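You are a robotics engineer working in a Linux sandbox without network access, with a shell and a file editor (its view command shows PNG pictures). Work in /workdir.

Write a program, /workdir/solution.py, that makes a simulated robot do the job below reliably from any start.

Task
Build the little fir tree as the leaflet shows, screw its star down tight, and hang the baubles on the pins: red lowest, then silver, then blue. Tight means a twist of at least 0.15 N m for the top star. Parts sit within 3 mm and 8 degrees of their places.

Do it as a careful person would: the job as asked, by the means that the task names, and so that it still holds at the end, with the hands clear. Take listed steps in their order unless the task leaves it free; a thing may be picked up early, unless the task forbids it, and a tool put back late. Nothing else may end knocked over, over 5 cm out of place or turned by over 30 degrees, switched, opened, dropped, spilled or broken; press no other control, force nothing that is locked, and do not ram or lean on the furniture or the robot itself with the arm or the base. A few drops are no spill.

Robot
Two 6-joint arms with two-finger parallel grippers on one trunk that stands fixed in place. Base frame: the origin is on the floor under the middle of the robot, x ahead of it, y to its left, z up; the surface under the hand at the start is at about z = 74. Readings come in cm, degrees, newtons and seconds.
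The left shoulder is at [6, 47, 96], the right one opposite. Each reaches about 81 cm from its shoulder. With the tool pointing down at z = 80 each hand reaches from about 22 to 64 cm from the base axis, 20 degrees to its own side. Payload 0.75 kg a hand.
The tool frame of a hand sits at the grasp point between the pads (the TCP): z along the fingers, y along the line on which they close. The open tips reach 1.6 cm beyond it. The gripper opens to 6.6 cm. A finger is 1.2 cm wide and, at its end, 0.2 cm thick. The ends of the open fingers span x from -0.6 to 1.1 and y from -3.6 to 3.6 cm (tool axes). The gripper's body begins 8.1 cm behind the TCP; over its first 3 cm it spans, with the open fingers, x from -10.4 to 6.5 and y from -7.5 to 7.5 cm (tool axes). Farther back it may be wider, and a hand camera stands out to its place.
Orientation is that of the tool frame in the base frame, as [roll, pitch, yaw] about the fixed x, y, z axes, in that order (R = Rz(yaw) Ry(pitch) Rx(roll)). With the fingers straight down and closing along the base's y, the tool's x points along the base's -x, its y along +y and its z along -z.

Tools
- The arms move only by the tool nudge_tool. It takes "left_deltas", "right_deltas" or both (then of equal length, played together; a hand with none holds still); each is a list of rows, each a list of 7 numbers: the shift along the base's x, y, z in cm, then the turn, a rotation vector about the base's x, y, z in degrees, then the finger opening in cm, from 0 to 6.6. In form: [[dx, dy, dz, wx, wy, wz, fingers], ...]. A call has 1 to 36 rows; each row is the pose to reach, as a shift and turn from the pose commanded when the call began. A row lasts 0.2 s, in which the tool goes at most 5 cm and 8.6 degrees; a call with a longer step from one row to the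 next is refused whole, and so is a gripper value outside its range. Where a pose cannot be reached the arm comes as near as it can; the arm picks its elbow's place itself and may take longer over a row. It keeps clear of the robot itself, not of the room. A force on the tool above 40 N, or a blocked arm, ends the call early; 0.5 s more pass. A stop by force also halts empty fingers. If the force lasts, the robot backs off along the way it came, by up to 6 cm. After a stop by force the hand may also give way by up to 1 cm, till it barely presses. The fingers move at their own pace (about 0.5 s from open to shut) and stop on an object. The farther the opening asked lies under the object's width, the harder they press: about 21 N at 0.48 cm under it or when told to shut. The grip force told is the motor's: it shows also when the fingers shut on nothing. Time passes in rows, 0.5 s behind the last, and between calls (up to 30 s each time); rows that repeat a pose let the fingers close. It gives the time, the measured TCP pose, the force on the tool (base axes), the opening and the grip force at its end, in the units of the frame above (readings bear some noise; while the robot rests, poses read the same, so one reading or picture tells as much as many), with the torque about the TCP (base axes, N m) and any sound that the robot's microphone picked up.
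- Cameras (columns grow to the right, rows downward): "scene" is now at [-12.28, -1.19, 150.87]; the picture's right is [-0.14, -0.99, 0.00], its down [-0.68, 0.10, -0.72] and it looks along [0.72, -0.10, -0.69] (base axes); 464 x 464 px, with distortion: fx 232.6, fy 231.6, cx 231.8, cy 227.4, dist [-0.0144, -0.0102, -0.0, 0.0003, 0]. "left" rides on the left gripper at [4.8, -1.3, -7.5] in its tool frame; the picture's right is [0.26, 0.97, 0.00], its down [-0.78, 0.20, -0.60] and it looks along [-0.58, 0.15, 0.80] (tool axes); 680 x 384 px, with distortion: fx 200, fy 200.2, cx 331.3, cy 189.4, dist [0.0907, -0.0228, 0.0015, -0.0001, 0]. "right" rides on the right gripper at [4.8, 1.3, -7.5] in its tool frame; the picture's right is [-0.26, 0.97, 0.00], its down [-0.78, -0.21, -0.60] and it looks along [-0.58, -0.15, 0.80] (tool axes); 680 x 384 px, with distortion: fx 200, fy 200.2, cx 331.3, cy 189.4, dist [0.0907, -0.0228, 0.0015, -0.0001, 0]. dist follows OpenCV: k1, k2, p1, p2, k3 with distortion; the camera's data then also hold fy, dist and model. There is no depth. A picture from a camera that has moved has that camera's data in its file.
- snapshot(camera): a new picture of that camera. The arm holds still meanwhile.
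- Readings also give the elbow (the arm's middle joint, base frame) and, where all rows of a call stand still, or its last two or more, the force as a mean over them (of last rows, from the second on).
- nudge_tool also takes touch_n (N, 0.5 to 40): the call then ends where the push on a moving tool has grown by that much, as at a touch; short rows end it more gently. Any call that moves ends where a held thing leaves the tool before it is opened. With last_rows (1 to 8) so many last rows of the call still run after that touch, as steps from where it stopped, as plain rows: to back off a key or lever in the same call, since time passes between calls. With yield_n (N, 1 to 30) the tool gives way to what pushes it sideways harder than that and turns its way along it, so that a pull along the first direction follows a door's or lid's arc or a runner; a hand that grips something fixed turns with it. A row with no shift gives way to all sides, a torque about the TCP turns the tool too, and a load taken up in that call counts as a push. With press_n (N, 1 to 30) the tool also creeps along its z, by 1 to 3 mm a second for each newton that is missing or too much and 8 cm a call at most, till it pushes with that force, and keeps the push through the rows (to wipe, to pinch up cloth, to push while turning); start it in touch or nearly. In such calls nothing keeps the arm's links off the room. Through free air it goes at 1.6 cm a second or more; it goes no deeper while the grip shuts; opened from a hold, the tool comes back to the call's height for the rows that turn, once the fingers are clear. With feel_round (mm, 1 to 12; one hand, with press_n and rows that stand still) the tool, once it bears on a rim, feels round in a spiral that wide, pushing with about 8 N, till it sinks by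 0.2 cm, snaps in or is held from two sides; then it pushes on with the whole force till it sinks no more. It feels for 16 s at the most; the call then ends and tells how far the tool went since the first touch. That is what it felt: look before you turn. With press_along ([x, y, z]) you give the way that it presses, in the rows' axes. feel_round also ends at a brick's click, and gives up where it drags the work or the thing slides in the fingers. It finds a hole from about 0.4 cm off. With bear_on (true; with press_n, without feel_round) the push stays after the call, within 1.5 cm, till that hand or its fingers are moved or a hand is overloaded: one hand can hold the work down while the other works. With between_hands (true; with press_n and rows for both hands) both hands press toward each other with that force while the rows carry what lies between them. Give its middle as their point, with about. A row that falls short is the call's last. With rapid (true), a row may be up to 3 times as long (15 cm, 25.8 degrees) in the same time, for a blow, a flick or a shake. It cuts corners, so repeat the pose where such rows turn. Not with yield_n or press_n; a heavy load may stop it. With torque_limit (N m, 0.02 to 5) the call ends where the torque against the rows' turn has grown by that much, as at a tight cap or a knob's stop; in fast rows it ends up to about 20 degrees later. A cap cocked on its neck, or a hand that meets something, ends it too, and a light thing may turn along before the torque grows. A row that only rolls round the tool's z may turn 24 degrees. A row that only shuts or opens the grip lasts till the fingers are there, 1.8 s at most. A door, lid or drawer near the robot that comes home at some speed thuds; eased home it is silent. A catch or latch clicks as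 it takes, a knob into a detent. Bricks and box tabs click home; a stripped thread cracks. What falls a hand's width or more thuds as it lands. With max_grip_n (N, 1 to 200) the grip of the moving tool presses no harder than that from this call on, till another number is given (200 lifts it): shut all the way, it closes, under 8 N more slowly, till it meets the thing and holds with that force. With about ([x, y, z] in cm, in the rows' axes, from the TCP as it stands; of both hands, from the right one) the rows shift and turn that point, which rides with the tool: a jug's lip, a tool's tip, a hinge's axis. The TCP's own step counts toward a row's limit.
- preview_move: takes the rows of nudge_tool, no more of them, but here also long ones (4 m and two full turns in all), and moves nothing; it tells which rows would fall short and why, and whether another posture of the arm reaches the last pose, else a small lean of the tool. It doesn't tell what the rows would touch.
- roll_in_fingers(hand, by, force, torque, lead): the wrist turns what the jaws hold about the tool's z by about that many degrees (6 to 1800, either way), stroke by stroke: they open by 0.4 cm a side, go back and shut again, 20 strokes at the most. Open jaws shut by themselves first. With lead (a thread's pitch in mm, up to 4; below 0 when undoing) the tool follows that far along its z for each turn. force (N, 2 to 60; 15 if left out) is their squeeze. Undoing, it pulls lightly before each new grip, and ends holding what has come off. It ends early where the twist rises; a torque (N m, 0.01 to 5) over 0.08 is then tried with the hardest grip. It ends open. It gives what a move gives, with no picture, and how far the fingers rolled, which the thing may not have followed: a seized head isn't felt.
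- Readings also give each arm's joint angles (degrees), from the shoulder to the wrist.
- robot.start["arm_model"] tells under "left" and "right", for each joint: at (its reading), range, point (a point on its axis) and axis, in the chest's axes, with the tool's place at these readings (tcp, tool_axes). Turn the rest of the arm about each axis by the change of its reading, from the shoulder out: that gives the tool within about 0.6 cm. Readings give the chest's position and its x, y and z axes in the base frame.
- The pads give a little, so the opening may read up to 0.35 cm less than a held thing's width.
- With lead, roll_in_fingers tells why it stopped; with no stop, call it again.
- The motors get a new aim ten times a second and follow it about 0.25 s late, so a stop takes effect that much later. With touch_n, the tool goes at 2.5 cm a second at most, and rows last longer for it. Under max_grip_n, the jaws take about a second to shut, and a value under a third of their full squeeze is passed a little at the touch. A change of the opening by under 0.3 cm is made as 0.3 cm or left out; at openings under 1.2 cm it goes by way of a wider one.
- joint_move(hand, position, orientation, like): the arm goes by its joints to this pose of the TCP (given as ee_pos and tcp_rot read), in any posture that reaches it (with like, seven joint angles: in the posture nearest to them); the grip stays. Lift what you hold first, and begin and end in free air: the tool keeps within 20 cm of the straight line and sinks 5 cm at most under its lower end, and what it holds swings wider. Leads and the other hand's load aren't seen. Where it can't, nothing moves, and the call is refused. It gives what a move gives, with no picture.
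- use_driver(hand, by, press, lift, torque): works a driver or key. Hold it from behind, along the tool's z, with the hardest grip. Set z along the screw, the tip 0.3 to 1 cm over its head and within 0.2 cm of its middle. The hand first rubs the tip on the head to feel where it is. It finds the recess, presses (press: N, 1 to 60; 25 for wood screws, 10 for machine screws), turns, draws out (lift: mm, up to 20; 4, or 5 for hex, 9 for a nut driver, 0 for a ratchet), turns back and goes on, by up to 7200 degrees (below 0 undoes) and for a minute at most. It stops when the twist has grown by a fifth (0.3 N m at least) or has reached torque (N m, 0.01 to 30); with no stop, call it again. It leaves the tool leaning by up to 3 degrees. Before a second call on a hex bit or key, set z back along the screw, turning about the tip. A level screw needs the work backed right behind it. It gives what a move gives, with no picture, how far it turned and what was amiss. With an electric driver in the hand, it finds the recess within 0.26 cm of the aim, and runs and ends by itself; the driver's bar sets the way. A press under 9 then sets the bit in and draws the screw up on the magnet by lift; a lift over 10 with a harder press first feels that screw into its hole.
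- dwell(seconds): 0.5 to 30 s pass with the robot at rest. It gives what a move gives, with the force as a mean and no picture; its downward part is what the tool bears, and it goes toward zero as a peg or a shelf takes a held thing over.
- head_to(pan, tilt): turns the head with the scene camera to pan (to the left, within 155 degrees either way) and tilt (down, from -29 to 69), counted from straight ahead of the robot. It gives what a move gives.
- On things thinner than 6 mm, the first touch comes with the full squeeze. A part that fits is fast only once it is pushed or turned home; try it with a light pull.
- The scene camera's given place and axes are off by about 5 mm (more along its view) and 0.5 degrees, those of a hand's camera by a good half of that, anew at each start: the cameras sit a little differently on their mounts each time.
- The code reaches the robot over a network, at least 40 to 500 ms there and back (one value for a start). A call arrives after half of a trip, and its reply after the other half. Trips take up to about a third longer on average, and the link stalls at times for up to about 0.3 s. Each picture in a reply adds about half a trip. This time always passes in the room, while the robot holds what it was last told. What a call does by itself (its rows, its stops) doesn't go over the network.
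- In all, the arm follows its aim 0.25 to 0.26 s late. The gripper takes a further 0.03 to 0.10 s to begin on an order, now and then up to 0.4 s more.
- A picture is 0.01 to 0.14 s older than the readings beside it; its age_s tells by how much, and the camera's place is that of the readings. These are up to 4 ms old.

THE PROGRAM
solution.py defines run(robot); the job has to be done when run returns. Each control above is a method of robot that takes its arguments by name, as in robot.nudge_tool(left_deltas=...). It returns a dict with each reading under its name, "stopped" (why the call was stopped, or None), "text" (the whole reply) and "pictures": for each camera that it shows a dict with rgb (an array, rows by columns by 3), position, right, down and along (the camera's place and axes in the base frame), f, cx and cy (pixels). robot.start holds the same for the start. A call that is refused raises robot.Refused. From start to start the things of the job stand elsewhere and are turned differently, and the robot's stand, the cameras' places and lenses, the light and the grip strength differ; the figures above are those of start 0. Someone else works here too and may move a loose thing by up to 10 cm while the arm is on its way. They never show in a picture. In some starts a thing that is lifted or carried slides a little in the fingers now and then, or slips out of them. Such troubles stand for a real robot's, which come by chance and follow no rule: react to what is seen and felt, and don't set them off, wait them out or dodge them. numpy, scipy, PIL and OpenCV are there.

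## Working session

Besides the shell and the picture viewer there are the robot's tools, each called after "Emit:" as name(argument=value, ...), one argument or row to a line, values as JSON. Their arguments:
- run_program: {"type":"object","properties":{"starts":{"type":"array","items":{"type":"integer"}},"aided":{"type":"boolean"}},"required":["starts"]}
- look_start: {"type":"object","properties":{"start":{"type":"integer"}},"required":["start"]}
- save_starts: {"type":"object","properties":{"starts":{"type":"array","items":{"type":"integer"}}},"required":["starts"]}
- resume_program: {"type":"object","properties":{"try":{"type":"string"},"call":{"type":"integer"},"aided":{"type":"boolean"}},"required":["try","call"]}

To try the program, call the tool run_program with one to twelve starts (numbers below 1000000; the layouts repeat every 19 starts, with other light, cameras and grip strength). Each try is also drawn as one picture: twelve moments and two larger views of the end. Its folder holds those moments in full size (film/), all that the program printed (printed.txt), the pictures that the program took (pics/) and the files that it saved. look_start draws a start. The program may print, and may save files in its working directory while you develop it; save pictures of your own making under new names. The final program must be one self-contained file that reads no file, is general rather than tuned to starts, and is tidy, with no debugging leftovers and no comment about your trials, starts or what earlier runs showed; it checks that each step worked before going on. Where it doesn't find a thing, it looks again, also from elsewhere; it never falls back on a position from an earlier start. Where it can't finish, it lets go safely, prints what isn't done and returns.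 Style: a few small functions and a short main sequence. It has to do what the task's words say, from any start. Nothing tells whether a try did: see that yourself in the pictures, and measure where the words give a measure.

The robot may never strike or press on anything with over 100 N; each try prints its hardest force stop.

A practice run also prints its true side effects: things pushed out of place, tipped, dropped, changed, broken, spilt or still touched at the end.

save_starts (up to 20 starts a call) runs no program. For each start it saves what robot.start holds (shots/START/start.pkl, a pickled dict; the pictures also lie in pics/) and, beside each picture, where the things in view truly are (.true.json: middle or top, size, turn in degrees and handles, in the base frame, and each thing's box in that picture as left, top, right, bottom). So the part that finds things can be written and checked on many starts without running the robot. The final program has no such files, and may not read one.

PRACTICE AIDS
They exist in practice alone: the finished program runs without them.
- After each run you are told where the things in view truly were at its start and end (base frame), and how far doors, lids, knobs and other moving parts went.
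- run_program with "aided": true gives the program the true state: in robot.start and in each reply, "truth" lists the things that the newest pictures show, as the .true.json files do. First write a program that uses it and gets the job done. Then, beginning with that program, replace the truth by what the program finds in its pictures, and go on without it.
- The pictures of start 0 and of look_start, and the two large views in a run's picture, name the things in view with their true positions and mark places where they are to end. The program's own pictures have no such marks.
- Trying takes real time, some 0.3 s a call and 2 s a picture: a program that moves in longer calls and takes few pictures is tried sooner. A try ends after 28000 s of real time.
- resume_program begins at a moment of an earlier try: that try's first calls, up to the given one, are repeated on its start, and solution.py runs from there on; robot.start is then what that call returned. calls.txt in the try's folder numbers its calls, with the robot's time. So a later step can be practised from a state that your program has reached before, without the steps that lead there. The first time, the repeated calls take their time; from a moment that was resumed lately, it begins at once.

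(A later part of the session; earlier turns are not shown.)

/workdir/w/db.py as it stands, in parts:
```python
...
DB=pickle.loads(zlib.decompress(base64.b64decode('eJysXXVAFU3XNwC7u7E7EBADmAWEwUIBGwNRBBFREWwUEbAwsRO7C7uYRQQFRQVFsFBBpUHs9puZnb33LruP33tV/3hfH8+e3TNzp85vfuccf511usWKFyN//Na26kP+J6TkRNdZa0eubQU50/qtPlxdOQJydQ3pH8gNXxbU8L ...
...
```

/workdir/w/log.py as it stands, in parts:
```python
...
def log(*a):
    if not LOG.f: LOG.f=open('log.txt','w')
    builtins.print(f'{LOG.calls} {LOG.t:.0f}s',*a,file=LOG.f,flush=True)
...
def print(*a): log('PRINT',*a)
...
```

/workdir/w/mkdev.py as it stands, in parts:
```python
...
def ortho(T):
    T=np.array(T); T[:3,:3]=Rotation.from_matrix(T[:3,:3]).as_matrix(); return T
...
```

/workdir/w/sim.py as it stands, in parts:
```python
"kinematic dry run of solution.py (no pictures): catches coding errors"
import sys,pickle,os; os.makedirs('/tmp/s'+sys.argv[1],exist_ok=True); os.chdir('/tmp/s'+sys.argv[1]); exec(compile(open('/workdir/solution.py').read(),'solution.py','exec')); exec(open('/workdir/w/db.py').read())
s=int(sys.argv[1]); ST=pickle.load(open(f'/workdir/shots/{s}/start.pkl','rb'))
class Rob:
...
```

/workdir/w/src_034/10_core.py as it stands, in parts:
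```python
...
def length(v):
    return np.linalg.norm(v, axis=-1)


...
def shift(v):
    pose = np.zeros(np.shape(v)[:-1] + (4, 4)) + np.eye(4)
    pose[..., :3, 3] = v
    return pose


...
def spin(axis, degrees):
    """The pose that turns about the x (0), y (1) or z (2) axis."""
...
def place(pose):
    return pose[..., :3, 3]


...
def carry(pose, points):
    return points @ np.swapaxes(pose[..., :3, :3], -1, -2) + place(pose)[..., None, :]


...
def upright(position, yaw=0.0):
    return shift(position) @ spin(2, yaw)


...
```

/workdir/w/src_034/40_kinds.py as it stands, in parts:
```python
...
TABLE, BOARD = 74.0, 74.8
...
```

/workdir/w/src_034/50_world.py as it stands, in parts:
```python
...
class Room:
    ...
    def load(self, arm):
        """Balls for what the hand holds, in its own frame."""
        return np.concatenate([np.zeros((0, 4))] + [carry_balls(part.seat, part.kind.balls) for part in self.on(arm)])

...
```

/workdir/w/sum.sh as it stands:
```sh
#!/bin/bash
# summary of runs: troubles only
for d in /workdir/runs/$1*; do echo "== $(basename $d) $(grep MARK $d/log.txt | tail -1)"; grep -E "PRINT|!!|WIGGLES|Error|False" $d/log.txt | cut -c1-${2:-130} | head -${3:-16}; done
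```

View /workdir/runs/034_start87/film.png

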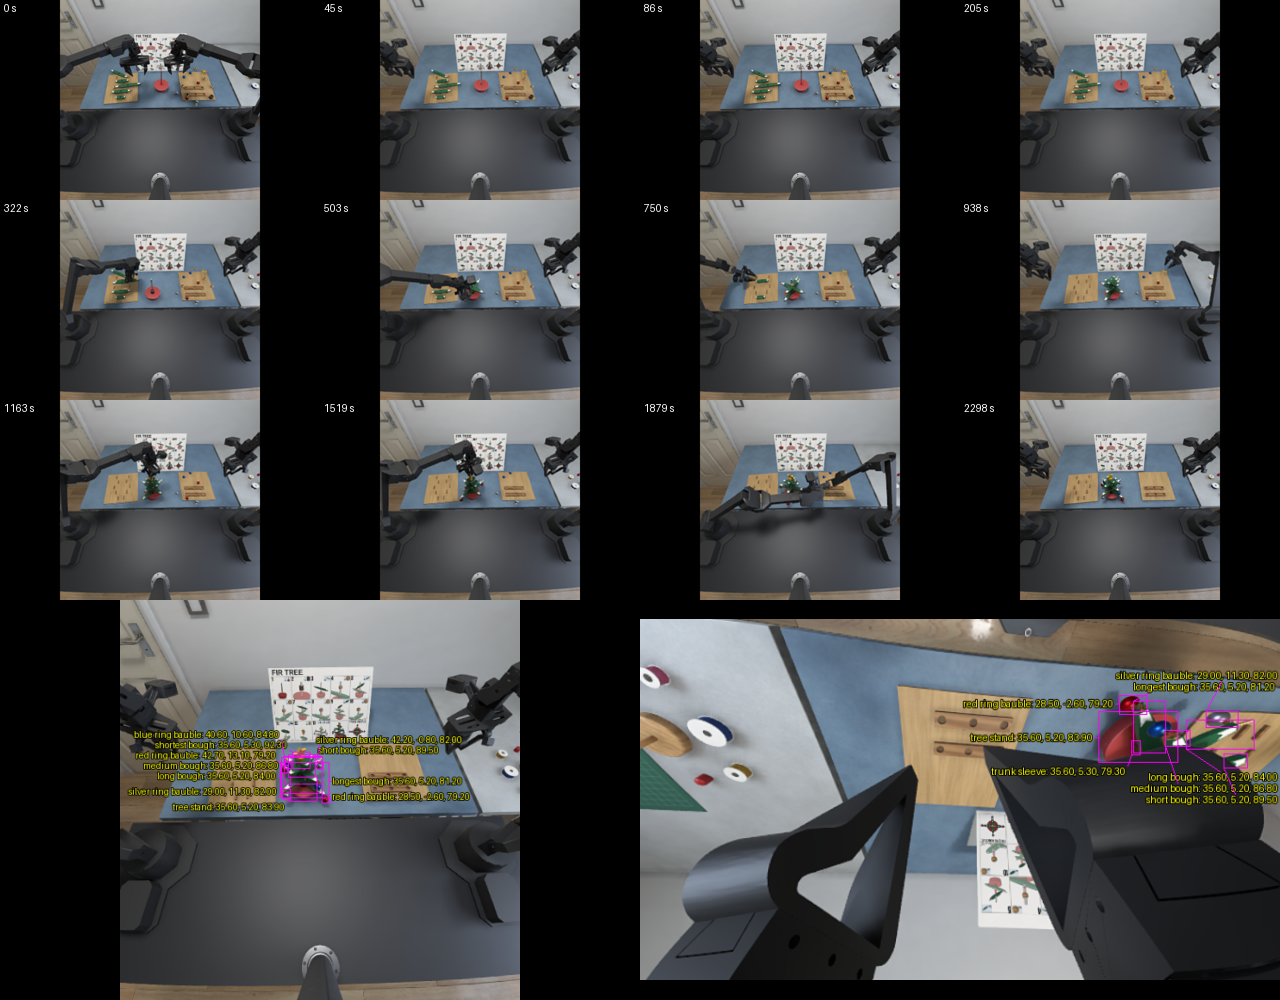

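Emit:
run_program(
  starts=[88,89,90,91,92,93,94,95],
)

```text
start 88: the program ran to its end; ended at 2033 s after 880 calls; force stops 0; side effects: none; picture: runs/035_start88/film.png
truly, at the start (base frame, cm): tree stand middle [45.4, 9.9, 83.9], turned 163.0 degrees; trunk sleeve middle [43.9, -32.6, 76.1], turned -97.0 degrees; longest bough middle [43.2, 34.2, 76.2], turned -83.0 degrees; spacer bead middle [41.9, -38.6, 75.7], turned 82.0 degrees; long bough middle [54.2, 35.5, 76.2], turned -83.0 degrees; spacer bead middle [57.6, -36.6, 75.7], turned -160.0 degrees; medium bough middle [37.8, 33.6, 76.2], turned -83.0 degrees; spacer bead middle [45.9, -20.8, 75.7], turned 114.0 degrees; short bough middle [48.7, 34.9, 76.1], turned -83.0 degrees; spacer bead middle [54.2, -19.4, 75.7], turned -27.0 degrees; shortest bough middle [32.3, 33.0, 76.1], turned -83.0 degrees; red ring bauble middle [26.5, -25.6, 75.0], turned 51.0 degrees; red ring bauble middle [30.0, -15.5, 77.1], turned -45.0 degrees; silver ring bauble middle [51.6, -36.0, 77.1], turned -44.0 degrees; silver ring bauble middle [58.9, -17.9, 77.1], turned 129.0 degrees; blue ring bauble middle [58.6, -28.5, 77.1], turned 102.0 degrees
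truly, at the end (base frame, cm): tree stand middle [35.7, 4.3, 83.9], turned 1.0 degrees; trunk sleeve middle [35.7, 4.3, 79.3], turned -68.0 degrees; longest bough middle [35.7, 4.4, 81.2], turned 0.0 degrees; spacer bead middle [35.7, 4.3, 88.1], turned -61.0 degrees; long bough middle [35.7, 4.4, 84.0], turned 91.0 degrees; spacer bead middle [35.7, 4.4, 90.9], turned 139.0 degrees; medium bough middle [35.7, 4.4, 86.8], turned -180.0 degrees; spacer bead middle [35.7, 4.3, 82.5], turned -79.0 degrees; short bough middle [35.7, 4.3, 89.5], turned 89.0 degrees; spacer bead middle [35.7, 4.4, 85.3], turned -156.0 degrees; shortest bough middle [35.7, 4.3, 92.3], turned 177.0 degrees; red ring bauble middle [25.1, 4.3, 79.2], turned -180.0 degrees; silver ring bauble middle [35.6, 13.3, 82.0], turned 91.0 degrees; silver ring bauble middle [35.8, -4.6, 82.0], turned -89.0 degrees; blue ring bauble middle [28.3, 4.3, 84.8], turned -180.0 degrees; top star middle [35.7, 4.3, 95.3], turned 86.0 degrees

start 89: the program ran to its end; ended at 2410 s after 983 calls; force stops 0; side effects: none; picture: runs/035_start89/film.png
truly, at the start (base frame, cm): tree stand middle [39.4, 13.5, 83.9], turned -29.0 degrees; trunk sleeve middle [55.9, -31.8, 76.1], turned -98.0 degrees; longest bough middle [42.6, 38.7, 76.2], turned -89.0 degrees; spacer bead middle [49.2, -8.2, 75.7], turned 166.0 degrees; long bough middle [53.6, 39.0, 76.2], turned -89.0 degrees; spacer bead middle [54.7, -8.0, 75.7], turned 57.0 degrees; medium bough middle [37.1, 38.6, 76.2], turned -89.0 degrees; spacer bead middle [45.0, -28.3, 75.7], turned 91.0 degrees; short bough middle [48.1, 38.8, 76.1], turned -89.0 degrees; spacer bead middle [44.8, -32.9, 75.7], turned 118.0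 degrees; shortest bough middle [31.6, 38.5, 76.1], turned -89.0 degrees; red ring bauble middle [29.7, -12.6, 77.1], turned 151.0 degrees; red ring bauble middle [47.9, -13.6, 77.1], turned -75.0 degrees; silver ring bauble middle [39.0, -32.3, 77.1], turned -135.0 degrees; silver ring bauble middle [38.8, -11.0, 76.2], turned 87.0 degrees; blue ring bauble middle [63.6, -18.0, 74.9], turned -175.0 degrees
truly, at the end (base frame, cm): tree stand middle [35.2, 7.6, 83.9], turned 136.0 degrees; trunk sleeve middle [35.2, 7.7, 79.3], turned 40.0 degrees; longest bough middle [35.2, 7.6, 81.2], turned -44.0 degrees; long bough middle [35.2, 7.7, 84.0], turned 46.0 degrees; medium bough middle [35.2, 7.7, 86.8], turned -44.0 degrees; short bough middle [35.2, 7.7, 89.5], turned -135.0 degrees; shortest bough middle [35.2, 7.6, 92.3], turned -47.0 degrees; red ring bauble middle [27.6, 15.0, 79.2], turned -44.0 degrees; red ring bauble middle [42.9, 0.3, 79.2], turned -44.0 degrees; silver ring bauble middle [29.0, 1.2, 82.0], turned -134.0 degrees; blue ring bauble middle [29.9, 12.8, 84.9], turned -44.0 degrees; blue ring bauble middle [40.5, 2.5, 84.9], turned 136.0 degrees; top star middle [35.2, 7.6, 95.3], turned -73.0 degrees; parts board middle [42.6, 38.7, 74.8], turned -89.0 degrees; parts board middle [43.5, -20.3, 74.8], turned -93.0 degrees

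start 90: the program ran to its end; ended at 2418 s after 948 calls; force stops 0; side effects: none; picture: runs/035_start90/film.png
truly, at the start (base frame, cm): tree stand middle [44.8, 5.3, 83.9], turned 58.0 degrees; trunk sleeve middle [58.8, -15.2, 76.1], turned 8.0 degrees; longest bough middle [41.5, 40.9, 76.2], turned -93.0 degrees; spacer bead middle [38.4, -17.8, 75.7], turned -53.0 degrees; long bough middle [57.1, 42.5, 75.5], turned -121.0 degrees; spacer bead middle [46.3, -19.7, 75.7], turned -170.0 degrees; medium bough middle [36.0, 41.2, 76.2], turned -93.0 degrees; spacer bead middle [58.8, -32.3, 75.7], turned -9.0 degrees; short bough middle [47.0, 40.6, 76.1], turned -93.0 degrees; spacer bead middle [30.6, -11.7, 75.7], turned 83.0 degrees; shortest bough middle [30.5, 41.5, 76.1], turned -93.0 degrees; red ring bauble middle [55.7, -25.5, 77.1], turned 83.0 degrees; red ring bauble middle [58.4, -9.5, 77.1], turned -37.0 degrees; silver ring bauble middle [47.4, -26.9, 75.8], turned -32.0 degrees; silver ring bauble middle [53.3, -32.8, 77.1], turned 98.0 degrees; blue ring bauble middle [39.0, -9.8, 77.1], turned -162.0 degrees
truly, at the end (base frame, cm): tree stand middle [36.1, 6.2, 83.9], turned -89.0 degrees; trunk sleeve middle [36.1, 6.2, 79.3], turned -76.0 degrees; longest bough middle [36.1, 6.2, 81.2], turned 1.0 degrees; spacer bead middle [36.1, 6.2, 85.3], turned 166.0 degrees; long bough middle [36.1, 6.2, 84.0], turned -89.0 degrees; medium bough middle [36.1, 6.2, 86.8], turned -179.0 degrees; short bough middle [36.1, 6.2, 89.5], turned 90.0 degrees; spacer bead middle [36.1, 6.2, 82.5], turned 100.0 degrees; shortest bough middle [36.1, 6.1, 92.3], turned -2.0 degrees; red ring bauble middle [46.7, 6.4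, 79.3], turned -179.0 degrees; red ring bauble middle [25.5, 5.9, 79.2], turned 1.0 degrees; silver ring bauble middle [36.2, -2.8, 82.0], turned -89.0 degrees; silver ring bauble middle [35.9, 15.2, 82.0], turned -89.0 degrees; blue ring bauble middle [43.5, 6.3, 84.9], turned -179.0 degrees; blue ring bauble middle [28.7, 6.0, 84.9], turned -179.0 degrees; top star middle [36.1, 6.2, 95.3], turned -94.0 degrees

start 91: the program ran to its end; ended at 2274 s after 964 calls; force stops 0; side effects: none; picture: runs/035_start91/film.png
truly, at the start (base frame, cm): tree stand middle [52.7, 4.3, 83.9], turned -55.0 degrees; trunk sleeve middle [49.6, -26.7, 76.1], turned 49.0 degrees; longest bough middle [42.9, 29.2, 76.2], turned -89.0 degrees; spacer bead middle [30.2, -27.7, 75.7], turned 114.0 degrees; long bough middle [58.7, 37.6, 75.1], turned 96.0 degrees; spacer bead middle [44.3, -28.2, 75.7], turned -168.0 degrees; medium bough middle [37.4, 29.1, 76.2], turned -89.0 degrees; spacer bead middle [40.7, -41.4, 75.7], turned 131.0 degrees; short bough middle [48.4, 29.3, 76.1], turned -89.0 degrees; spacer bead middle [43.8, -34.1, 75.7], turned 132.0 degrees; shortest bough middle [31.9, 29.0, 76.1], turned -89.0 degrees; red ring bauble middle [58.4, -30.1, 77.1], turned 45.0 degrees; red ring bauble middle [51.6, -38.5, 77.1], turned -96.0 degrees; silver ring bauble middle [35.6, -38.6, 77.1], turned -144.0 degrees; silver ring bauble middle [50.8, -18.3, 77.1], turned 48.0 degrees; blue ring bauble middle [43.1, -13.1, 74.9], turned 66.0 degrees
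truly, at the end (base frame, cm): tree stand middle [35.4, 4.6, 83.9], turned 101.0 degrees; trunk sleeve middle [35.4, 4.6, 79.3], turned -114.0 degrees; longest bough middle [35.4, 4.7, 81.2], turned -78.0 degrees; spacer bead middle [35.4, 4.7, 82.5], turned 82.0 degrees; long bough middle [35.4, 4.7, 84.0], turned -168.0 degrees; spacer bead middle [35.4, 4.7, 85.3], turned -116.0 degrees; medium bough middle [35.4, 4.7, 86.8], turned 101.0 degrees; spacer bead middle [35.4, 4.7, 90.9], turned 31.0 degrees; short bough middle [35.4, 4.6, 89.5], turned 8.0 degrees; spacer bead middle [35.4, 4.7, 88.1], turned -24.0 degrees; shortest bough middle [35.4, 4.6, 92.3], turned 96.0 degrees; red ring bauble middle [33.2, 15.1, 79.3], turned -79.0 degrees; red ring bauble middle [37.5, -5.7, 79.3], turned -78.0 degrees; silver ring bauble middle [26.6, 2.9, 82.0], turned 11.0 degrees; blue ring bauble middle [36.8, -2.6, 84.8], turned -79.0 degrees; blue ring bauble middle [34.0, 11.9, 84.8], turned -79.0 degrees

start 92: the program ran to its end; ended at 2539 s after 960 calls; force stops 0; side effects: none; picture: runs/035_start92/film.png
truly, at the start (base frame, cm): tree stand middle [39.6, 0.1, 83.9], turned 124.0 degrees; trunk sleeve middle [53.2, -19.9, 76.1], turned -136.0 degrees; longest bough middle [42.2, 23.6, 76.2], turned -92.0 degrees; spacer bead middle [53.6, -47.9, 74.9], turned -33.0 degrees; long bough middle [53.2, 23.3, 76.2], turned -92.0 degrees; spacer bead middle [44.0, -34.4, 75.7], turned -104.0 degrees; medium bough middle [36.7, 23.7, 76.2], turned -92.0 degrees; spacer bead middle [62.3, -22.1, 75.3], turned 0.0 degrees; short bough middle [47.7, 23.4, 76.1], turned -92.0 degrees; spacer bead middle [58.6, -42.5, 75.7], turned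 133.0 degrees; shortest bough middle [31.2, 23.9, 76.1], turned -92.0 degrees; red ring bauble middle [24.4, -22.2, 74.7], turned 11.0 degrees; red ring bauble middle [39.1, -19.2, 77.1], turned -62.0 degrees; silver ring bauble middle [29.9, -39.3, 77.1], turned 148.0 degrees; silver ring bauble middle [41.3, -42.9, 77.1], turned -74.0 degrees; blue ring bauble middle [50.2, -32.7, 77.1], turned 170.0 degrees
truly, at the end (base frame, cm): tree stand middle [35.6, 4.6, 83.9], turned 0.0 degrees; trunk sleeve middle [35.6, 4.6, 79.3], turned 73.0 degrees; longest bough middle [35.6, 4.6, 81.2], turned -180.0 degrees; long bough middle [35.6, 4.6, 84.0], turned 90.0 degrees; spacer bead middle [35.6, 4.7, 85.3], turned 165.0 degrees; medium bough middle [35.6, 4.6, 86.8], turned 179.0 degrees; spacer bead middle [35.6, 4.6, 82.5], turned -122.0 degrees; short bough middle [35.6, 4.6, 89.5], turned 88.0 degrees; shortest bough middle [35.6, 4.6, 92.3], turned 177.0 degrees; red ring bauble middle [25.0, 4.6, 79.2], turned 0.0 degrees; silver ring bauble middle [35.7, -4.4, 82.0], turned -90.0 degrees; silver ring bauble middle [35.5, 13.6, 82.0], turned -90.0 degrees; blue ring bauble middle [28.2, 4.7, 84.8], turned -1.0 degrees; top star middle [35.6, 4.6, 95.3], turned 137.0 degrees; parts board middle [44.5, -31.0, 74.8], turned -90.0 degrees; parts board middle [42.2, 23.6, 74.8], turned -92.0 degrees

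start 93: the program ran to its end; ended at 2459 s after 926 calls; force stops 0; side effects: none; picture: runs/035_start93/film.png
truly, at the start (base frame, cm): tree stand middle [45.2, 3.8, 83.9], turned -38.0 degrees; trunk sleeve middle [55.9, -21.9, 76.1], turned -179.0 degrees; longest bough middle [47.6, 35.1, 76.2], turned -93.0 degrees; spacer bead middle [35.3, -22.5, 75.7], turned 152.0 degrees; long bough middle [58.6, 34.4, 76.2], turned -93.0 degrees; spacer bead middle [69.0, -36.3, 74.9], turned -55.0 degrees; medium bough middle [42.1, 35.4, 76.2], turned -93.0 degrees; spacer bead middle [48.6, -43.0, 74.9], turned 36.0 degrees; short bough middle [53.1, 34.8, 76.1], turned -93.0 degrees; spacer bead middle [43.4, -9.3, 74.9], turned -32.0 degrees; shortest bough middle [36.6, 35.7, 76.1], turned -93.0 degrees; red ring bauble middle [44.3, -18.0, 76.5], turned 89.0 degrees; red ring bauble middle [39.6, -37.8, 77.1], turned 21.0 degrees; silver ring bauble middle [36.7, -16.0, 77.1], turned 163.0 degrees; silver ring bauble middle [48.6, -14.2, 77.1], turned 165.0 degrees; blue ring bauble middle [51.3, -34.3, 77.1], turned 72.0 degrees
truly, at the end (base frame, cm): tree stand middle [35.7, 5.2, 83.9], turned 170.0 degrees; trunk sleeve middle [35.7, 5.2, 79.3], turned 37.0 degrees; longest bough middle [35.7, 5.2, 81.2], turned -10.0 degrees; spacer bead middle [35.7, 5.2, 85.3], turned 129.0 degrees; long bough middle [35.7, 5.2, 84.0], turned 80.0 degrees; medium bough middle [35.7, 5.2, 86.8], turned 169.0 degrees; spacer bead middle [35.7, 5.2, 88.1], turned 158.0 degrees; short bough middle [35.7, 5.2, 89.5], turned -102.0 degrees; spacer bead middle [35.7, 5.1, 82.5], turned -116.0 degrees; shortest bough middle [35.7, 5.2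, 92.3], turned -14.0 degrees; red ring bauble middle [25.3, 7.0, 79.2], turned -10.0 degrees; silver ring bauble middle [34.1, -3.7, 82.0], turned 80.0 degrees; silver ring bauble middle [37.2, 14.0, 82.0], turned 80.0 degrees; blue ring bauble middle [28.4, 6.5, 84.9], turned -11.0 degrees; top star middle [35.7, 5.2, 95.3], turned -119.0 degrees; parts board middle [47.6, 35.1, 74.8], turned -93.0 degrees

start 94: the program ran to its end; ended at 2405 s after 920 calls; force stops 0; side effects: none; picture: runs/035_start94/film.png
truly, at the start (base frame, cm): tree stand middle [39.3, 5.3, 83.9], turned 156.0 degrees; trunk sleeve middle [56.9, -15.5, 75.5], turned 179.0 degrees; longest bough middle [43.7, 32.3, 76.2], turned -85.0 degrees; spacer bead middle [51.3, -28.4, 75.7], turned 44.0 degrees; long bough middle [57.0, 38.2, 75.9], turned 113.0 degrees; spacer bead middle [34.0, -15.9, 75.2], turned 176.0 degrees; medium bough middle [38.2, 31.8, 76.2], turned -85.0 degrees; spacer bead middle [49.7, -16.4, 75.3], turned -176.0 degrees; short bough middle [49.2, 32.7, 76.1], turned -85.0 degrees; spacer bead middle [60.5, -31.8, 75.2], turned 91.0 degrees; shortest bough middle [32.7, 31.3, 76.1], turned -85.0 degrees; red ring bauble middle [46.3, -32.8, 76.1], turned 85.0 degrees; red ring bauble middle [29.1, -37.0, 77.1], turned -40.0 degrees; silver ring bauble middle [35.7, -41.2, 77.1], turned -40.0 degrees; silver ring bauble middle [39.2, -19.8, 77.1], turned -157.0 degrees; blue ring bauble middle [51.1, -40.8, 77.1], turned -83.0 degrees
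truly, at the end (base frame, cm): tree stand middle [35.5, 4.6, 83.9], turned 0.0 degrees; trunk sleeve middle [35.5, 4.6, 79.3], turned -126.0 degrees; longest bough middle [35.5, 4.6, 81.2], turned 0.0 degrees; long bough middle [35.5, 4.6, 84.0], turned 90.0 degrees; medium bough middle [35.5, 4.6, 86.8], turned 179.0 degrees; short bough middle [35.5, 4.6, 89.5], turned 87.0 degrees; shortest bough middle [35.5, 4.6, 92.3], turned 176.0 degrees; red ring bauble middle [24.9, 4.6, 79.2], turned 180.0 degrees; red ring bauble middle [46.1, 4.6, 79.2], turned -180.0 degrees; silver ring bauble middle [35.5, 13.6, 82.0], turned -90.0 degrees; silver ring bauble middle [35.4, -4.4, 82.0], turned 90.0 degrees; blue ring bauble middle [42.9, 4.5, 84.8], turned -1.0 degrees; blue ring bauble middle [28.1, 4.7, 84.8], turned -1.0 degrees; top star middle [35.5, 4.6, 95.3], turned 71.0 degrees; parts board middle [43.9, -31.1, 74.8], turned -90.0 degrees; parts board middle [43.7, 32.3, 74.8], turned -85.0 degrees

start 95: the program ran to its end; ended at 2397 s after 945 calls; force stops 0; side effects: none; picture: runs/035_start95/film.png
truly, at the start (base frame, cm): tree stand middle [47.2, -7.3, 83.9], turned 31.0 degrees; trunk sleeve middle [62.6, -40.8, 75.5], turned 83.0 degrees; longest bough middle [44.3, 21.5, 76.2], turned -83.0 degrees; spacer bead middle [49.8, -23.8, 75.7], turned 79.0 degrees; long bough middle [57.0, 25.8, 76.0], turned 99.0 degrees; spacer bead middle [58.4, -28.5, 75.7], turned 58.0 degrees; medium bough middle [38.8, 20.9, 76.2], turned -83.0 degrees; spacer bead middle [47.6, -34.5, 75.7], turned -121.0 degrees; short bough middle [49.7, 22.2, 76.1], turned -83.0 degrees; spacer bead middle [53.0, -30.8, 75.7], turned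 -49.0 degrees; shortest bough middle [33.3, 20.3, 76.1], turned -83.0 degrees; red ring bauble middle [58.2, -48.4, 77.1], turned 153.0 degrees; red ring bauble middle [47.5, -29.3, 75.7], turned -11.0 degrees; silver ring bauble middle [29.8, -40.2, 77.1], turned -146.0 degrees; silver ring bauble middle [38.2, -23.4, 77.1], turned 7.0 degrees; blue ring bauble middle [36.5, -38.3, 76.3], turned 104.0 degrees
truly, at the end (base frame, cm): tree stand middle [30.6, 0.0, 83.9], turned -88.0 degrees; trunk sleeve middle [30.6, 0.0, 79.3], turned -142.0 degrees; longest bough middle [30.6, 0.1, 81.2], turned -178.0 degrees; long bough middle [30.6, 0.0, 84.0], turned -88.0 degrees; spacer bead middle [30.6, 0.0, 90.9], turned 92.0 degrees; medium bough middle [30.6, 0.0, 86.8], turned -179.0 degrees; short bough middle [30.6, 0.0, 89.5], turned 89.0 degrees; spacer bead middle [30.6, 0.0, 85.3], turned 69.0 degrees; shortest bough middle [30.6, 0.0, 92.3], turned 176.0 degrees; red ring bauble middle [41.1, 0.5, 79.2], turned 2.0 degrees; red ring bauble middle [20.0, -0.4, 79.2], turned -178.0 degrees; silver ring bauble middle [30.2, 9.0, 82.1], turned -88.0 degrees; silver ring bauble middle [30.9, -9.0, 82.1], turned -88.0 degrees; blue ring bauble middle [38.0, 0.1, 84.8], turned -180.0 degrees; blue ring bauble middle [23.2, 0.0, 84.8], turned 0.0 degrees; top star middle [30.6, 0.0, 95.3], turned 61.0 degrees
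```

```bash
cd /workdir; w/sum.sh 035 150 30; grep -h "screwed" runs/035*/log.txt | cut -d']' -f1
```

```text
== 035_start88 879 2025s MARK 20 straighten cpu 301
249 538s   WIGGLES 1 True 18.54601540864902 [ 0.08 -0.03  0.12]
871 2005s square blue bauble False x0.08 yaw-7
880 2033s PRINT The tree is built and decorated.
== 035_start89 982 2405s MARK 20 straighten cpu 338
109 251s refit sleeve False -0.04 [ 56.11 -31.99  76.03] [0. 0. 0. 0. 0. 0.]
119 273s PRINT the sleeve is not where it was
369 832s refit silver bauble False 0.00 [ 39.15 -32.46  76.06] [0. 0. 0. 0. 0. 0.]
385 864s   WIGGLES 1 True 16.931826630252992 [ 0.09 -0.01  0.18]
388 871s   WIGGLES 2 True 16.031826630253 [ 0.03 -0.09  0.1 ]
983 2410s PRINT The tree is built and decorated.
== 035_start90 947 2410s MARK 20 straighten cpu 334
144 342s   !! nudge_tool stopped in row 5 (left hand): the held thing left the tool; the commanded pose is now the measured one []
144 342s PRINT the left arm stopped in row 5 (left hand): the held thing left the tool; the commanded pose is now the measured one
180 427s   WIGGLES 3 True 17.137561732019535 [0.12 0.26 0.09]
930 2369s square silver bauble False x0.11 yaw-8
939 2391s square blue bauble False x0.07 yaw-8
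948 2418s PRINT The tree is built and decorated.
== 035_start91 963 2267s MARK 20 straighten cpu 344
964 2274s PRINT The tree is built and decorated.
== 035_start92 958 2528s MARK 20 straighten cpu 324
748 1913s   !! nudge_tool stopped in row 7 (right hand): the held thing left the tool; the commanded pose is now the measured one []
748 1913s PRINT the right arm stopped in row 7 (right hand): the held thing left the tool; the commanded pose is now the measured one
953 2515s square blue bauble False x0.10 yaw12
960 2538s PRINT The tree is built and decorated.
== 035_start93 925 2454s MARK 20 straighten cpu 317
191 456s   WIGGLES 2 True 18.641135639268036 [-0.14 -0.02  0.02]
195 468s   WIGGLES 3 True 17.04113563926804 [ 0.14 -0.21  0.1 ]
261 639s   WIGGLES 4 True 17.020976364841225 [-0.19  0.09 -0.08]
325 801s   WIGGLES 3 True 16.95143950257738 [-0.06  0.01  0.12]
926 2459s PRINT The tree is built and decorated.
== 035_start94 918 2394s MARK 20 straighten cpu 340
125 298s   WIGGLES 2 True 15.041268297758588 [-0.05 -0.11  0.26]
312 755s   WIGGLES 1 True 17.014928284527166 [ 0.39 -0.07  0.36]
372 900s   WIGGLES 3 True 17.010531459538974 [ 0.08 -0.08  0.27]
375 907s   WIGGLES 2 True 16.315015060318665 [ 0.01 -0.06 -0.18]
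905 2357s square silver bauble False x0.13 yaw-15
920 2404s PRINT The tree is built and decorated.
== 035_start95 944 2388s MARK 20 straighten cpu 334
221 528s PRINT there was no room to pick the long bough up
332 782s   WIGGLES 1 True 17.01342718764834 [ 0.01 -0.02  0.4 ]
335 789s   WIGGLES 2 True 15.36812528204492 [ 0.02 -0.08 -0.  ]
925 2330s square silver bauble False x0.11 yaw-13
945 2397s PRINT The tree is built and decorated.
527 1121s screwed 72 tq [-0.04  0.04  0.38
581 1300s screwed 101 tq [0.01 0.01 0.3 
569 1326s screwed 71 tq [0.11 0.14 0.37
565 1206s screwed 88 tq [-0.1   0.06  0.26
581 1423s screwed 102 tq [-0.04  0.04  0.26
550 1341s screwed 75 tq [-0.01  0.1   0.4 
535 1277s screwed 73 tq [-0.02 -0.08  0.27
559 1295s screwed 72 tq [0.02 0.17 0.35
```

```bash
cd /workdir; for s in 88 89 91 92; do echo == $s; grep -B14 -A6 "screwed" runs/035_start$s/log.txt | grep -E "tree|star height|screwed|closed" | cut -c1-120; done; sed -n 1,3p runs/035_start92/calls.txt | cut -c1-300; sed -n 575,582p runs/035_start92/calls.txt | cut -c1-400
```

```text
== 88
432 933s tree True 0.60 [36.28  3.93 73.89] -30.5 [ 0.05  0.03  0.01 -0.16]
441 960s tree True 0.60 [36.23  4.07 73.91] -31.3 [-0.05  0.15  0.03 -0.77]
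451 991s tree True 0.54 [36.26  3.91 73.95] -30.9 [ 0.03 -0.16  0.04  0.44]
451 991s star height 0.2 0.71 [ 0.02  0.02 21.75]
455 1002s closed star left 0.73 [ 0.09 -0.04 -0.02]
471 1030s closed star left 0.7 [0.14 0.07 0.06]
487 1057s closed star left 0.73 [0.23 0.15 0.16]
503 1084s closed star left 0.73 [ 0.05  0.12 -0.05]
519 1111s closed star left 0.73 [ 0.15  0.12 -0.04]
527 1121s screwed 72 tq [-0.04  0.04  0.38] [ 0.23  0.17  0.89 -0.7  -0.55  2.95]
534 1133s tree True 0.53 [36.66  4.09 73.92] -46.5 [  0.4    0.18  -0.03 -15.62]
534 1133s star height -0.02 0.69 [ 0.02  0.03 21.53]
== 89
465 1074s tree True 0.53 [35.86  5.92 74.18] -30.7 [-0.05  0.21  0.39 -0.35]
475 1107s tree True 0.48 [35.92  5.73 73.84] -30.8 [ 0.05 -0.19 -0.34 -0.14]
475 1107s star height 0.32 0.75 [-0.04 -0.03 21.87]
480 1124s closed star left 0.74 [ 0.11 -0.02  0.  ]
496 1152s closed star left 0.7 [ 0.14  0.07 -0.05]
512 1180s closed star left 0.74 [ 0.22  0.14 -0.07]
528 1208s closed star left 0.7 [ 0.02  0.16 -0.17]
544 1236s closed star left 0.74 [ 0.19  0.24 -0.13]
560 1265s closed star left 0.7 [0.28 0.24 0.06]
576 1293s closed star left 0.74 [ 0.21  0.23 -0.05]
581 1300s screwed 101 tq [0.01 0.01 0.3 ] [ 0.24  0.17  0.86 -0.93 -0.68  2.35]
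588 1313s tree True 0.47 [36.21  6.05 73.9 ] -61.9 [  0.3    0.32   0.06 -31.06]
588 1313s star height -0.04 0.77 [-0.02 -0.01 21.51]
== 91
461 1011s tree True 0.57 [36.19  4.54 74.  ] -30.2 [ 0.02 -0.19  0.09 -0.06]
473 1046s tree True 0.54 [36.62  4.7  73.94] -37.1 [ 0.43  0.15 -0.05 -6.93]
473 1046s star height 0.3 0.73 [ 0.    0.03 21.85]
477 1057s closed star left 0.72 [-0.2   0.03 -0.22]
493 1084s closed star left 0.72 [-0.08  0.    0.14]
509 1112s closed star left 0.72 [-0.01  0.12  0.03]
525 1140s closed star left 0.7 [0.19 0.19 0.43]
541 1168s closed star left 0.72 [0.2  0.22 0.39]
557 1196s closed star left 0.72 [0.23 0.26 0.23]
565 1206s screwed 88 tq [-0.1   0.06  0.26] [-0.24 -0.38  1.06 -1.37 -0.7   1.54]
572 1218s tree True 0.50 [35.78  4.03 73.95] -80.3 [ -0.83  -0.67   0.01 -43.23]
572 1218s star height -0.0 0.71 [-0.02  0.02 21.55]
== 92
455 1157s tree True 0.58 [35.19  3.76 73.95] -30.0 [-0.01  0.14 -0.03 -0.2 ]
475 1210s tree True 0.52 [35.21  3.54 73.89] -29.7 [ 0.02 -0.22 -0.06  0.29]
475 1210s star height 0.36 0.75 [-0.02 -0.   21.91]
479 1222s closed star left 0.72 [-0.02 -0.    0.06]
495 1254s closed star left 0.72 [ 0.06  0.13 -0.29]
511 1286s closed star left 0.69 [0.15 0.12 0.08]
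527 1317s closed star left 0.72 [ 0.3   0.21 -0.11]
543 1350s closed star left 0.72 [ 0.13  0.2  -0.18]
559 1382s closed star left 0.72 [ 0.19  0.2  -0.11]
575 1414s closed star left 0.72 [ 0.11  0.28 -0.19]
581 1423s screwed 102 tq [-0.04  0.04  0.26] [ 0.19  0.11  0.75 -0.64 -0.48  1.88]
588 1437s tree True 0.49 [35.42  3.74 73.92] -73.1 [  0.21   0.2    0.03 -43.34]
588 1437s star height 0.04 0.77 [-0.03 -0.01 21.59]
1 1.8 s joint_move
2 3.7 s joint_move
3 4.0 s snapshot
575 1413.8 s nudge_tool
576 1414.9 s nudge_tool
577 1416.6 s nudge_tool
578 1418.3 s nudge_tool
579 1419.9 s nudge_tool
580 1421.6 s nudge_tool
581 1422.8 s nudge_tool
582 1423.8 s nudge_tool
```

```bash
cd /workdir; cat w/db.py | cut -c1-260 | head -30; sed -n 12,18p w/sim.py | cut -c1-300; python - <<'E'
import json,glob
import numpy as np
for s in range(19):
    things={}
    for f in glob.glob(f'/workdir/shots/{s}/**/*.true.json',recursive=True):
        t=json.load(open(f)); t=t.get('things',t) if isinstance(t,dict) else t
        for x in t:
            if x['name'] in('parts board','tree stand'): things[(x['name'],tuple(np.round(x.get('middle',x.get('top'))[:2],0)))]=1
    print(s,[k[1] for k in sorted(things)])
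E
```

```text
import pickle,base64,zlib
DB=pickle.loads(zlib.decompress(base64.b64decode('eJysXXVAFU3XNwC7u7E7EBADmAWEwUIBGwNRBBFREWwUEbAwsRO7C7uYRQQFRQVFsFBBpUHs9puZnb33LruP33tV/3hfH8+e3TNzp85vfuccf511usWKFyN//Na26kP+J6TkRNdZa0eubQU50/qtPlxdOQJydQ3pH8gNXxbU8Lx9rmtIybFjPMlD5Dm0Z6ZvYoLFJ4gGdu8/7v6HXR

KINDS={k.name:k for k in [STAND,STAR,BEAD,SLEEVE]+BOUGHS+BAUBLES}
def ortho(T):
    T=np.array(T); T[:3,:3]=Rotation.from_matrix(T[:3,:3]).as_matrix(); return T
def known_room(robot,s=None):
    if s is None: s=min(DB,key=lambda s:length(np.subtract(DB[s]['key'],robot.start['left_ee_pos'])))
    G=DB[s]; room=Room(robot); room.front=G['front']; room.steps=[Hull(np.array(p)) for p in G['steps']]; room.solids.append(Hull(np.array(G['leaf'])))
    for a,(o,m) in zip(room.arms,G['cal']): a.offsets,a.mount,a.level=np.array(o),ortho(m),ortho(G['level'])
    room.parts=[Part(KINDS[n],ortho(T)) for n,T in G['F']]; room.stand=room.parts[0]; room.rg=ortho(G['rg']); LOG.room=room
    return room
        s.r[side+'_ee_pos']=place(T).tolist(); s.r[side+'_tcp_rot']=Rotation.from_matrix(T[:3,:3]).as_euler('xyz',degrees=True).tolist(); s.r['time']=s.t; return dict(s.r)
    def joint_move(s,hand,position,orientation,like):
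        T=shift(position); T[:3,:3]=Rotation.from_euler('xyz',orientation,degrees=True).as_matrix(); s.t+=1.5; return s.set(hand,T)
    def nudge_tool(s,left_deltas=None,right_deltas=None,**k):
        side='left' if left_deltas else 'right'; rows=left_deltas or right_deltas; s.t+=.2*len(rows)+.8; s.r[side+'_grip_width']=rows[-1][6] or s.r[side+'_grip_width']-(1.3 if s.r[side+'_grip_width']!=getattr(s,'w'+side,0) else 0)
        if not rows[-1][6]: setattr(s,'w'+side,s.r[side+'_grip_width'])
        return s.set(side,moved(s.pose(side),rows[-1][:6]))Traceback (most recent call last):
  File "<stdin>", line 8, in <module>
TypeError: 'NoneType' object is not subscriptable
```

```bash
cd /workdir; export OMP_NUM_THREADS=1 OPENBLAS_NUM_THREADS=1; python - <<'E'
exec(open('/workdir/w/dev.py').read()); exec(open('/workdir/w/db.py').read())
for s,G in DB.items():
    st=[np.array(p) for p in G['steps']]; F=[(n,np.array(T)) for n,T in G['F']]
    print(s,G['front'],'L',st[0].mean(0)[:2].round(1),'R',st[1].mean(0)[:2].round(1),'gap %.1f'%(st[0][:,1].min()-st[1][:,1].max()),'stand',place(F[0][1])[:2].round(1),'leaf x %.1f'%np.array(G['leaf'])[:,0].min(),len(F),'small y',np.round([f(place(T)[1] for n,T in F[1:] if 'bough' not in n) for f in (min,max)],0),'x',np.round([f(place(T)[0] for n,T in F[1:] if 'bough' not in n) for f in (min,max)],0))
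E
```

```text
0 24.0 L [44.3 21.3] R [ 44.4 -36.5] gap 29.4 stand [46.9 -7.6] leaf x 61.2 18 small y [-49. -24.] x [29. 62.]
1 24.5 L [43.2 34.6] R [ 44.6 -31. ] gap 39.1 stand [43.1  5.3] leaf x 60.7 18 small y [-44. -14.] x [30. 61.]
2 24.5 L [43.3 30.9] R [ 44.6 -31.5] gap 34.0 stand [36.2  5.9] leaf x 61.5 18 small y [-44. -15.] x [30. 63.]
3 24.0 L [42.5 35. ] R [ 44.1 -21.2] gap 27.9 stand [42.6  9.6] leaf x 60.5 18 small y [-35.  -5.] x [29. 59.]
4 28.5 L [45.5 33.8] R [ 48.9 -25.7] gap 32.8 stand [43.9  9.6] leaf x 65.2 18 small y [-38. -11.] x [30. 66.]
5 24.5 L [43.2 33.4] R [ 45.5 -33.4] gap 40.1 stand [44.9  3.5] leaf x 62.0 18 small y [-44. -24.] x [32. 65.]
6 24.5 L [44.9 33.6] R [ 44.3 -31.7] gap 38.9 stand [49.7  2.7] leaf x 63.0 18 small y [-49. -16.] x [26. 59.]
7 25.5 L [44.4 33.6] R [ 43.1 -32.5] gap 39.5 stand [51.  -1.9] leaf x 61.5 18 small y [-45. -17.] x [29. 62.]
8 24.0 L [45.3 31.2] R [ 44.8 -33.3] gap 37.3 stand [46.8 -4.1] leaf x 62.0 18 small y [-45. -15.] x [32. 59.]
9 29.5 L [47.9 33.6] R [ 50.2 -25.4] gap 31.5 stand [47.   0.6] leaf x 67.0 18 small y [-38. -12.] x [30. 70.]
10 24.5 L [44.7 39.6] R [ 44.6 -25.8] gap 39.1 stand [44.   7.7] leaf x 61.5 18 small y [-40. -12.] x [25. 59.]
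11 25.0 L [44.2 30.1] R [ 44.9 -31.4] gap 34.4 stand [43.4 -2.5] leaf x 61.5 18 small y [-44. -15.] x [28. 64.]
12 25.0 L [43.4 34.2] R [ 44.9 -25.9] gap 32.3 stand [45.8  9.9] leaf x 62.0 17 small y [-39. -13.] x [28. 59.]
13 25.0 L [43.  38.5] R [ 43.8 -20.4] gap 31.8 stand [39.8 13.3] leaf x 61.2 18 small y [-33.  -4.] x [30. 63.]
14 25.0 L [41.7 40.8] R [ 44.9 -21.2] gap 35.2 stand [45.   5.2] leaf x 62.0 18 small y [-36. -10.] x [31. 59.]
15 24.5 L [42.8 29.3] R [ 44.6 -30.9] gap 33.8 stand [52.7  4.4] leaf x 62.0 16 small y [-41. -14.] x [30. 58.]
16 25.0 L [42.5 23.5] R [ 44.7 -31.1] gap 28.1 stand [39.9  0. ] leaf x 63.0 18 small y [-48. -19.] x [25. 64.]
17 29.0 L [47.1 35.6] R [ 50.2 -25.7] gap 34.0 stand [36.1 36.1] leaf x 63.7 17 small y [-43.  -9.] x [36. 70.]
18 24.5 L [43.8 32.4] R [ 44.4 -31. ] gap 35.9 stand [39.6  5.4] leaf x 62.0 18 small y [-43. -15.] x [30. 61.]
```

```bash
cd /workdir; export OMP_NUM_THREADS=1 OPENBLAS_NUM_THREADS=1; python - <<'E'
s=open('w/sim.py').read()
s=s.replace("'/tmp/s'+sys.argv[1]","'/tmp/m'+sys.argv[1]")
s=s.replace("s=int(sys.argv[1]); ST=","""seed=int(sys.argv[1]); rg=np.random.default_rng(seed); s=seed%19
while 1:
    pool=[k for k in DB if (DB[k]['front']>27)==(DB[s]['front']>27)]; i,j=rg.choice(pool,2)
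    def jig(k,side):
        c=np.array(DB[k]['steps'][side]).mean(0); return shift(c+rg.uniform(-1,1,3)*[1,3,0])@spin(2,rg.uniform(-5,5))@shift(-c)
    A,B=jig(i,0),jig(j,1); steps=[carry(A,np.array(DB[i]['steps'][0]))]+[carry(B,np.array(p)) for p in DB[j]['steps'][1:]]
    lo,hi=steps[1][:,1].max(),steps[0][:,1].min()
    if hi-lo<26: continue
    F=[(n,A@ortho(T)) for n,T in DB[i]['F'] if 'bough' in n]
    for n,T in DB[j]['F'][1:]:
        if 'bough' not in n:
            T=B@ortho(T)
            if T[2,3]<76.3 and ('bauble' not in n or T[2,2]>0.9): T=shift(place(T))@spin(2,rg.uniform(0,360)*(n!='star'))@shift(-place(T))@T
            F.append((n,T))
    st=upright([DB[s]['front']+rg.uniform(12,28),(lo+hi)/2+rg.uniform(-6,6),TABLE],rg.uniform(0,360))
    if len(F)==17 and min(length((place(T)-place(st))[:2]) for n,T in F)>10 and min(T[0,3] for n,T in F)>DB[s]['front']: break
DB[s]=dict(DB[s],steps=steps,F=[('stand',st)]+F); log('layout',i,j,place(st))
hangs_square=lambda *a:True
ST=""")
open('w/mix.py','w').write(s)
E
cat > w/mixall.sh <<'E'
#!/bin/bash
export OMP_NUM_THREADS=1 OPENBLAS_NUM_THREADS=1; cd /workdir
for s in "$@"; do rm -rf /tmp/m$s; done
echo "$@" | tr ' ' '\n' | xargs -P2 -I{} timeout 600 python w/mix.py {} >/dev/null
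for s in "$@"; do echo "== $s: $(head -1 /tmp/m$s/log.txt | cut -d' ' -f3-) handovers $(grep -c handover /tmp/m$s/log.txt) $(grep MARK /tmp/m$s/log.txt | tail -1 | cut -d' ' -f1,2,4-)"; grep "PRINT\|Error" /tmp/m$s/log.txt | grep -v "is built" | cut -c1-110 | head -4; done
E
chmod +x w/mixall.sh; time w/mixall.sh 100 101 102 103 104 105 106 107
```

```text
Still running in the background as job /tmp/bash_jobs.1000/c0e5576b2ba3 (pid 20942).
```

```bash
for s in 100 101 102 103 104 105 106 107; do ls -la /tmp/m$s/log.txt; tail -1 /tmp/m$s/log.txt; done 2>&1 | cut -c1-150; ps aux | grep mix.py | head
```

```text
-rw-r--r-- 1 agent agent 10126 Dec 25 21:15 /tmp/m100/log.txt
638 1268s PRINT Not done: put the bead on the post, put the shortest bough on the post, screw the star down, hang a red bauble, hang a red bauble, han
-rw-r--r-- 1 agent agent 10404 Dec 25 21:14 /tmp/m101/log.txt
820 1923s PRINT The tree is built and decorated.
-rw-r--r-- 1 agent agent 10576 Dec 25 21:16 /tmp/m102/log.txt
814 1862s PRINT The tree is built and decorated.
-rw-r--r-- 1 agent agent 10775 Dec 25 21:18 /tmp/m103/log.txt
852 2006s PRINT The tree is built and decorated.
-rw-r--r-- 1 agent agent 10482 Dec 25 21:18 /tmp/m104/log.txt
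818 1923s PRINT The tree is built and decorated.
-rw-r--r-- 1 agent agent 10999 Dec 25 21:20 /tmp/m105/log.txt
852 2006s PRINT The tree is built and decorated.
-rw-r--r-- 1 agent agent 10691 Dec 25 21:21 /tmp/m106/log.txt
836 1983s PRINT The tree is built and decorated.
-rw-r--r-- 1 agent agent 6759 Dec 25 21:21 /tmp/m107/log.txt
581 1306s way cost 0.00
agent    20958  0.0  0.0   3660  2396 ?        S    21:12   0:00 xargs -P2 -I{} timeout 600 python w/mix.py {}
agent    20982  0.0  0.0   7696  3220 ?        S    21:20   0:00 timeout 600 python w/mix.py 107
agent    21019  0.0  0.0   4320  2648 ?        S    21:21   0:00 grep mix.py
```

```bash
head -1 /tmp/m100/log.txt; grep -n "MARK" /tmp/m100/log.txt | tail -2; awk '/MARK 10/{f=1} f' /tmp/m100/log.txt | grep -v "held\|way cost" | cut -c1-130 | head -50
```

```text
0 0s layout 7 18 [41.96  0.89 74.  ]
80:348 749s MARK 10 stack short bough cpu 29
178:637 1263s MARK 11 FAILED stack bead cpu 206
348 749s MARK 10 stack short bough cpu 29
353 762s refit bead True 0.70 [ 61.33 -33.11  75.18] [0. 0. 0. 0. 0. 0.]
357 767s refit bead True 0.70 [ 61.33 -33.11  75.18] [0. 0. 0. 0. 0. 0.]
361 773s refit star True 0.70 [ 49.37 -33.98  75.64] [0. 0. 0. 0. 0. 0.]
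361 773s refit red bauble True 0.70 [ 46.06 -33.39  76.08] [0. 0. 0. 0. 0. 0.]
361 773s plan star right cost 1.17 pitch 68
365 785s closed star right 2.6000000000000005 [-0. -0.  0.]
371 796s let go star right lag [-0. -0.  0.] f [ 0.2 -0.6 -0.1] 
373 799s PRINT there was no room to pick the bead up
377 807s refit bead True 0.70 [ 61.33 -33.11  75.18] [0. 0. 0. 0. 0. 0.]
381 813s refit bead True 0.70 [ 61.33 -33.11  75.18] [0. 0. 0. 0. 0. 0.]
385 821s refit blue bauble True 0.70 [ 51.4 -41.6  76.1] [0. 0. 0. 0. 0. 0.]
385 821s plan blue bauble right cost 0.45 pitch 70
389 831s closed blue bauble right 2.6000000000000005 [-0.  0. -0.]
395 839s let go blue bauble right lag [-0.  0. -0.] f [ 0.2 -0.6 -0.1] 
397 842s PRINT there was no room to pick the bead up
401 849s refit bead True 0.70 [ 61.33 -33.11  75.18] [0. 0. 0. 0. 0. 0.]
405 857s refit bead True 0.70 [ 61.33 -33.11  75.18] [0. 0. 0. 0. 0. 0.]
409 863s refit blue bauble True 0.70 [ 54.14 -29.42  76.3 ] [0. 0. 0. 0. 0. 0.]
409 863s plan blue bauble right cost 0.37 pitch 62
413 871s closed blue bauble right 2.6000000000000005 [-0.  0. -0.]
419 882s let go blue bauble right lag [-0. -0.  0.] f [ 0.2 -0.6 -0.1] 
421 885s PRINT there was no room to pick the bead up
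425 892s refit bead True 0.70 [ 61.33 -33.11  75.18] [0. 0. 0. 0. 0. 0.]
429 898s refit bead True 0.70 [ 61.33 -33.11  75.18] [0. 0. 0. 0. 0. 0.]
433 907s refit blue bauble True 0.70 [ 50.97 -39.23  76.3 ] [0. 0. 0. 0. 0. 0.]
433 907s plan blue bauble right cost 0.54 pitch 73
437 914s closed blue bauble right 2.6000000000000005 [-0. -0. -0.]
443 921s let go blue bauble right lag [-0. -0. -0.] f [ 0.2 -0.6 -0.1] 
445 925s PRINT there was no room to pick the bead up
449 933s refit bead True 0.70 [ 61.33 -33.11  75.18] [0. 0. 0. 0. 0. 0.]
453 940s refit bead True 0.70 [ 61.33 -33.11  75.18] [0. 0. 0. 0. 0. 0.]
457 947s refit blue bauble True 0.70 [ 53.45 -25.22  76.3 ] [0. 0. 0. 0. 0. 0.]
457 947s plan blue bauble right cost 0.35 pitch 55
461 957s closed blue bauble right 2.6000000000000005 [-0. -0.  0.]
467 965s let go blue bauble right lag [-0. -0.  0.] f [ 0.2 -0.6 -0.1] 
469 968s PRINT there was no room to pick the bead up
473 976s refit bead True 0.70 [ 61.33 -33.11  75.18] [0. 0. 0. 0. 0. 0.]
477 982s refit bead True 0.70 [ 61.33 -33.11  75.18] [0. 0. 0. 0. 0. 0.]
481 989s refit blue bauble True 0.70 [ 54.55 -24.52  76.3 ] [0. 0. 0. 0. 0. 0.]
481 989s plan blue bauble right cost 0.50 pitch 73
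485 997s closed blue bauble right 2.6000000000000005 [-0. -0.  0.]
491 1005s let go blue bauble right lag [-0. -0.  0.] f [ 0.2 -0.6 -0.1] 
493 1008s PRINT there was no room to pick the bead up
497 1014s refit bead True 0.70 [ 61.33 -33.11  75.18] [0. 0. 0. 0. 0. 0.]
501 1019s refit bead True 0.70 [ 61.33 -33.11  75.18] [0. 0. 0. 0. 0. 0.]
505 1028s refit blue bauble True 0.70 [ 51.36 -38.89  76.3 ] [0. 0. 0. 0. 0. 0.]
505 1028s plan blue bauble right cost 0.40 pitch 61
509 1034s closed blue bauble right 2.6000000000000005 [-0. -0.  0.]
515 1042s let go blue bauble right lag [-0. -0.  0.] f [ 0.2 -0.6 -0.1] 
```

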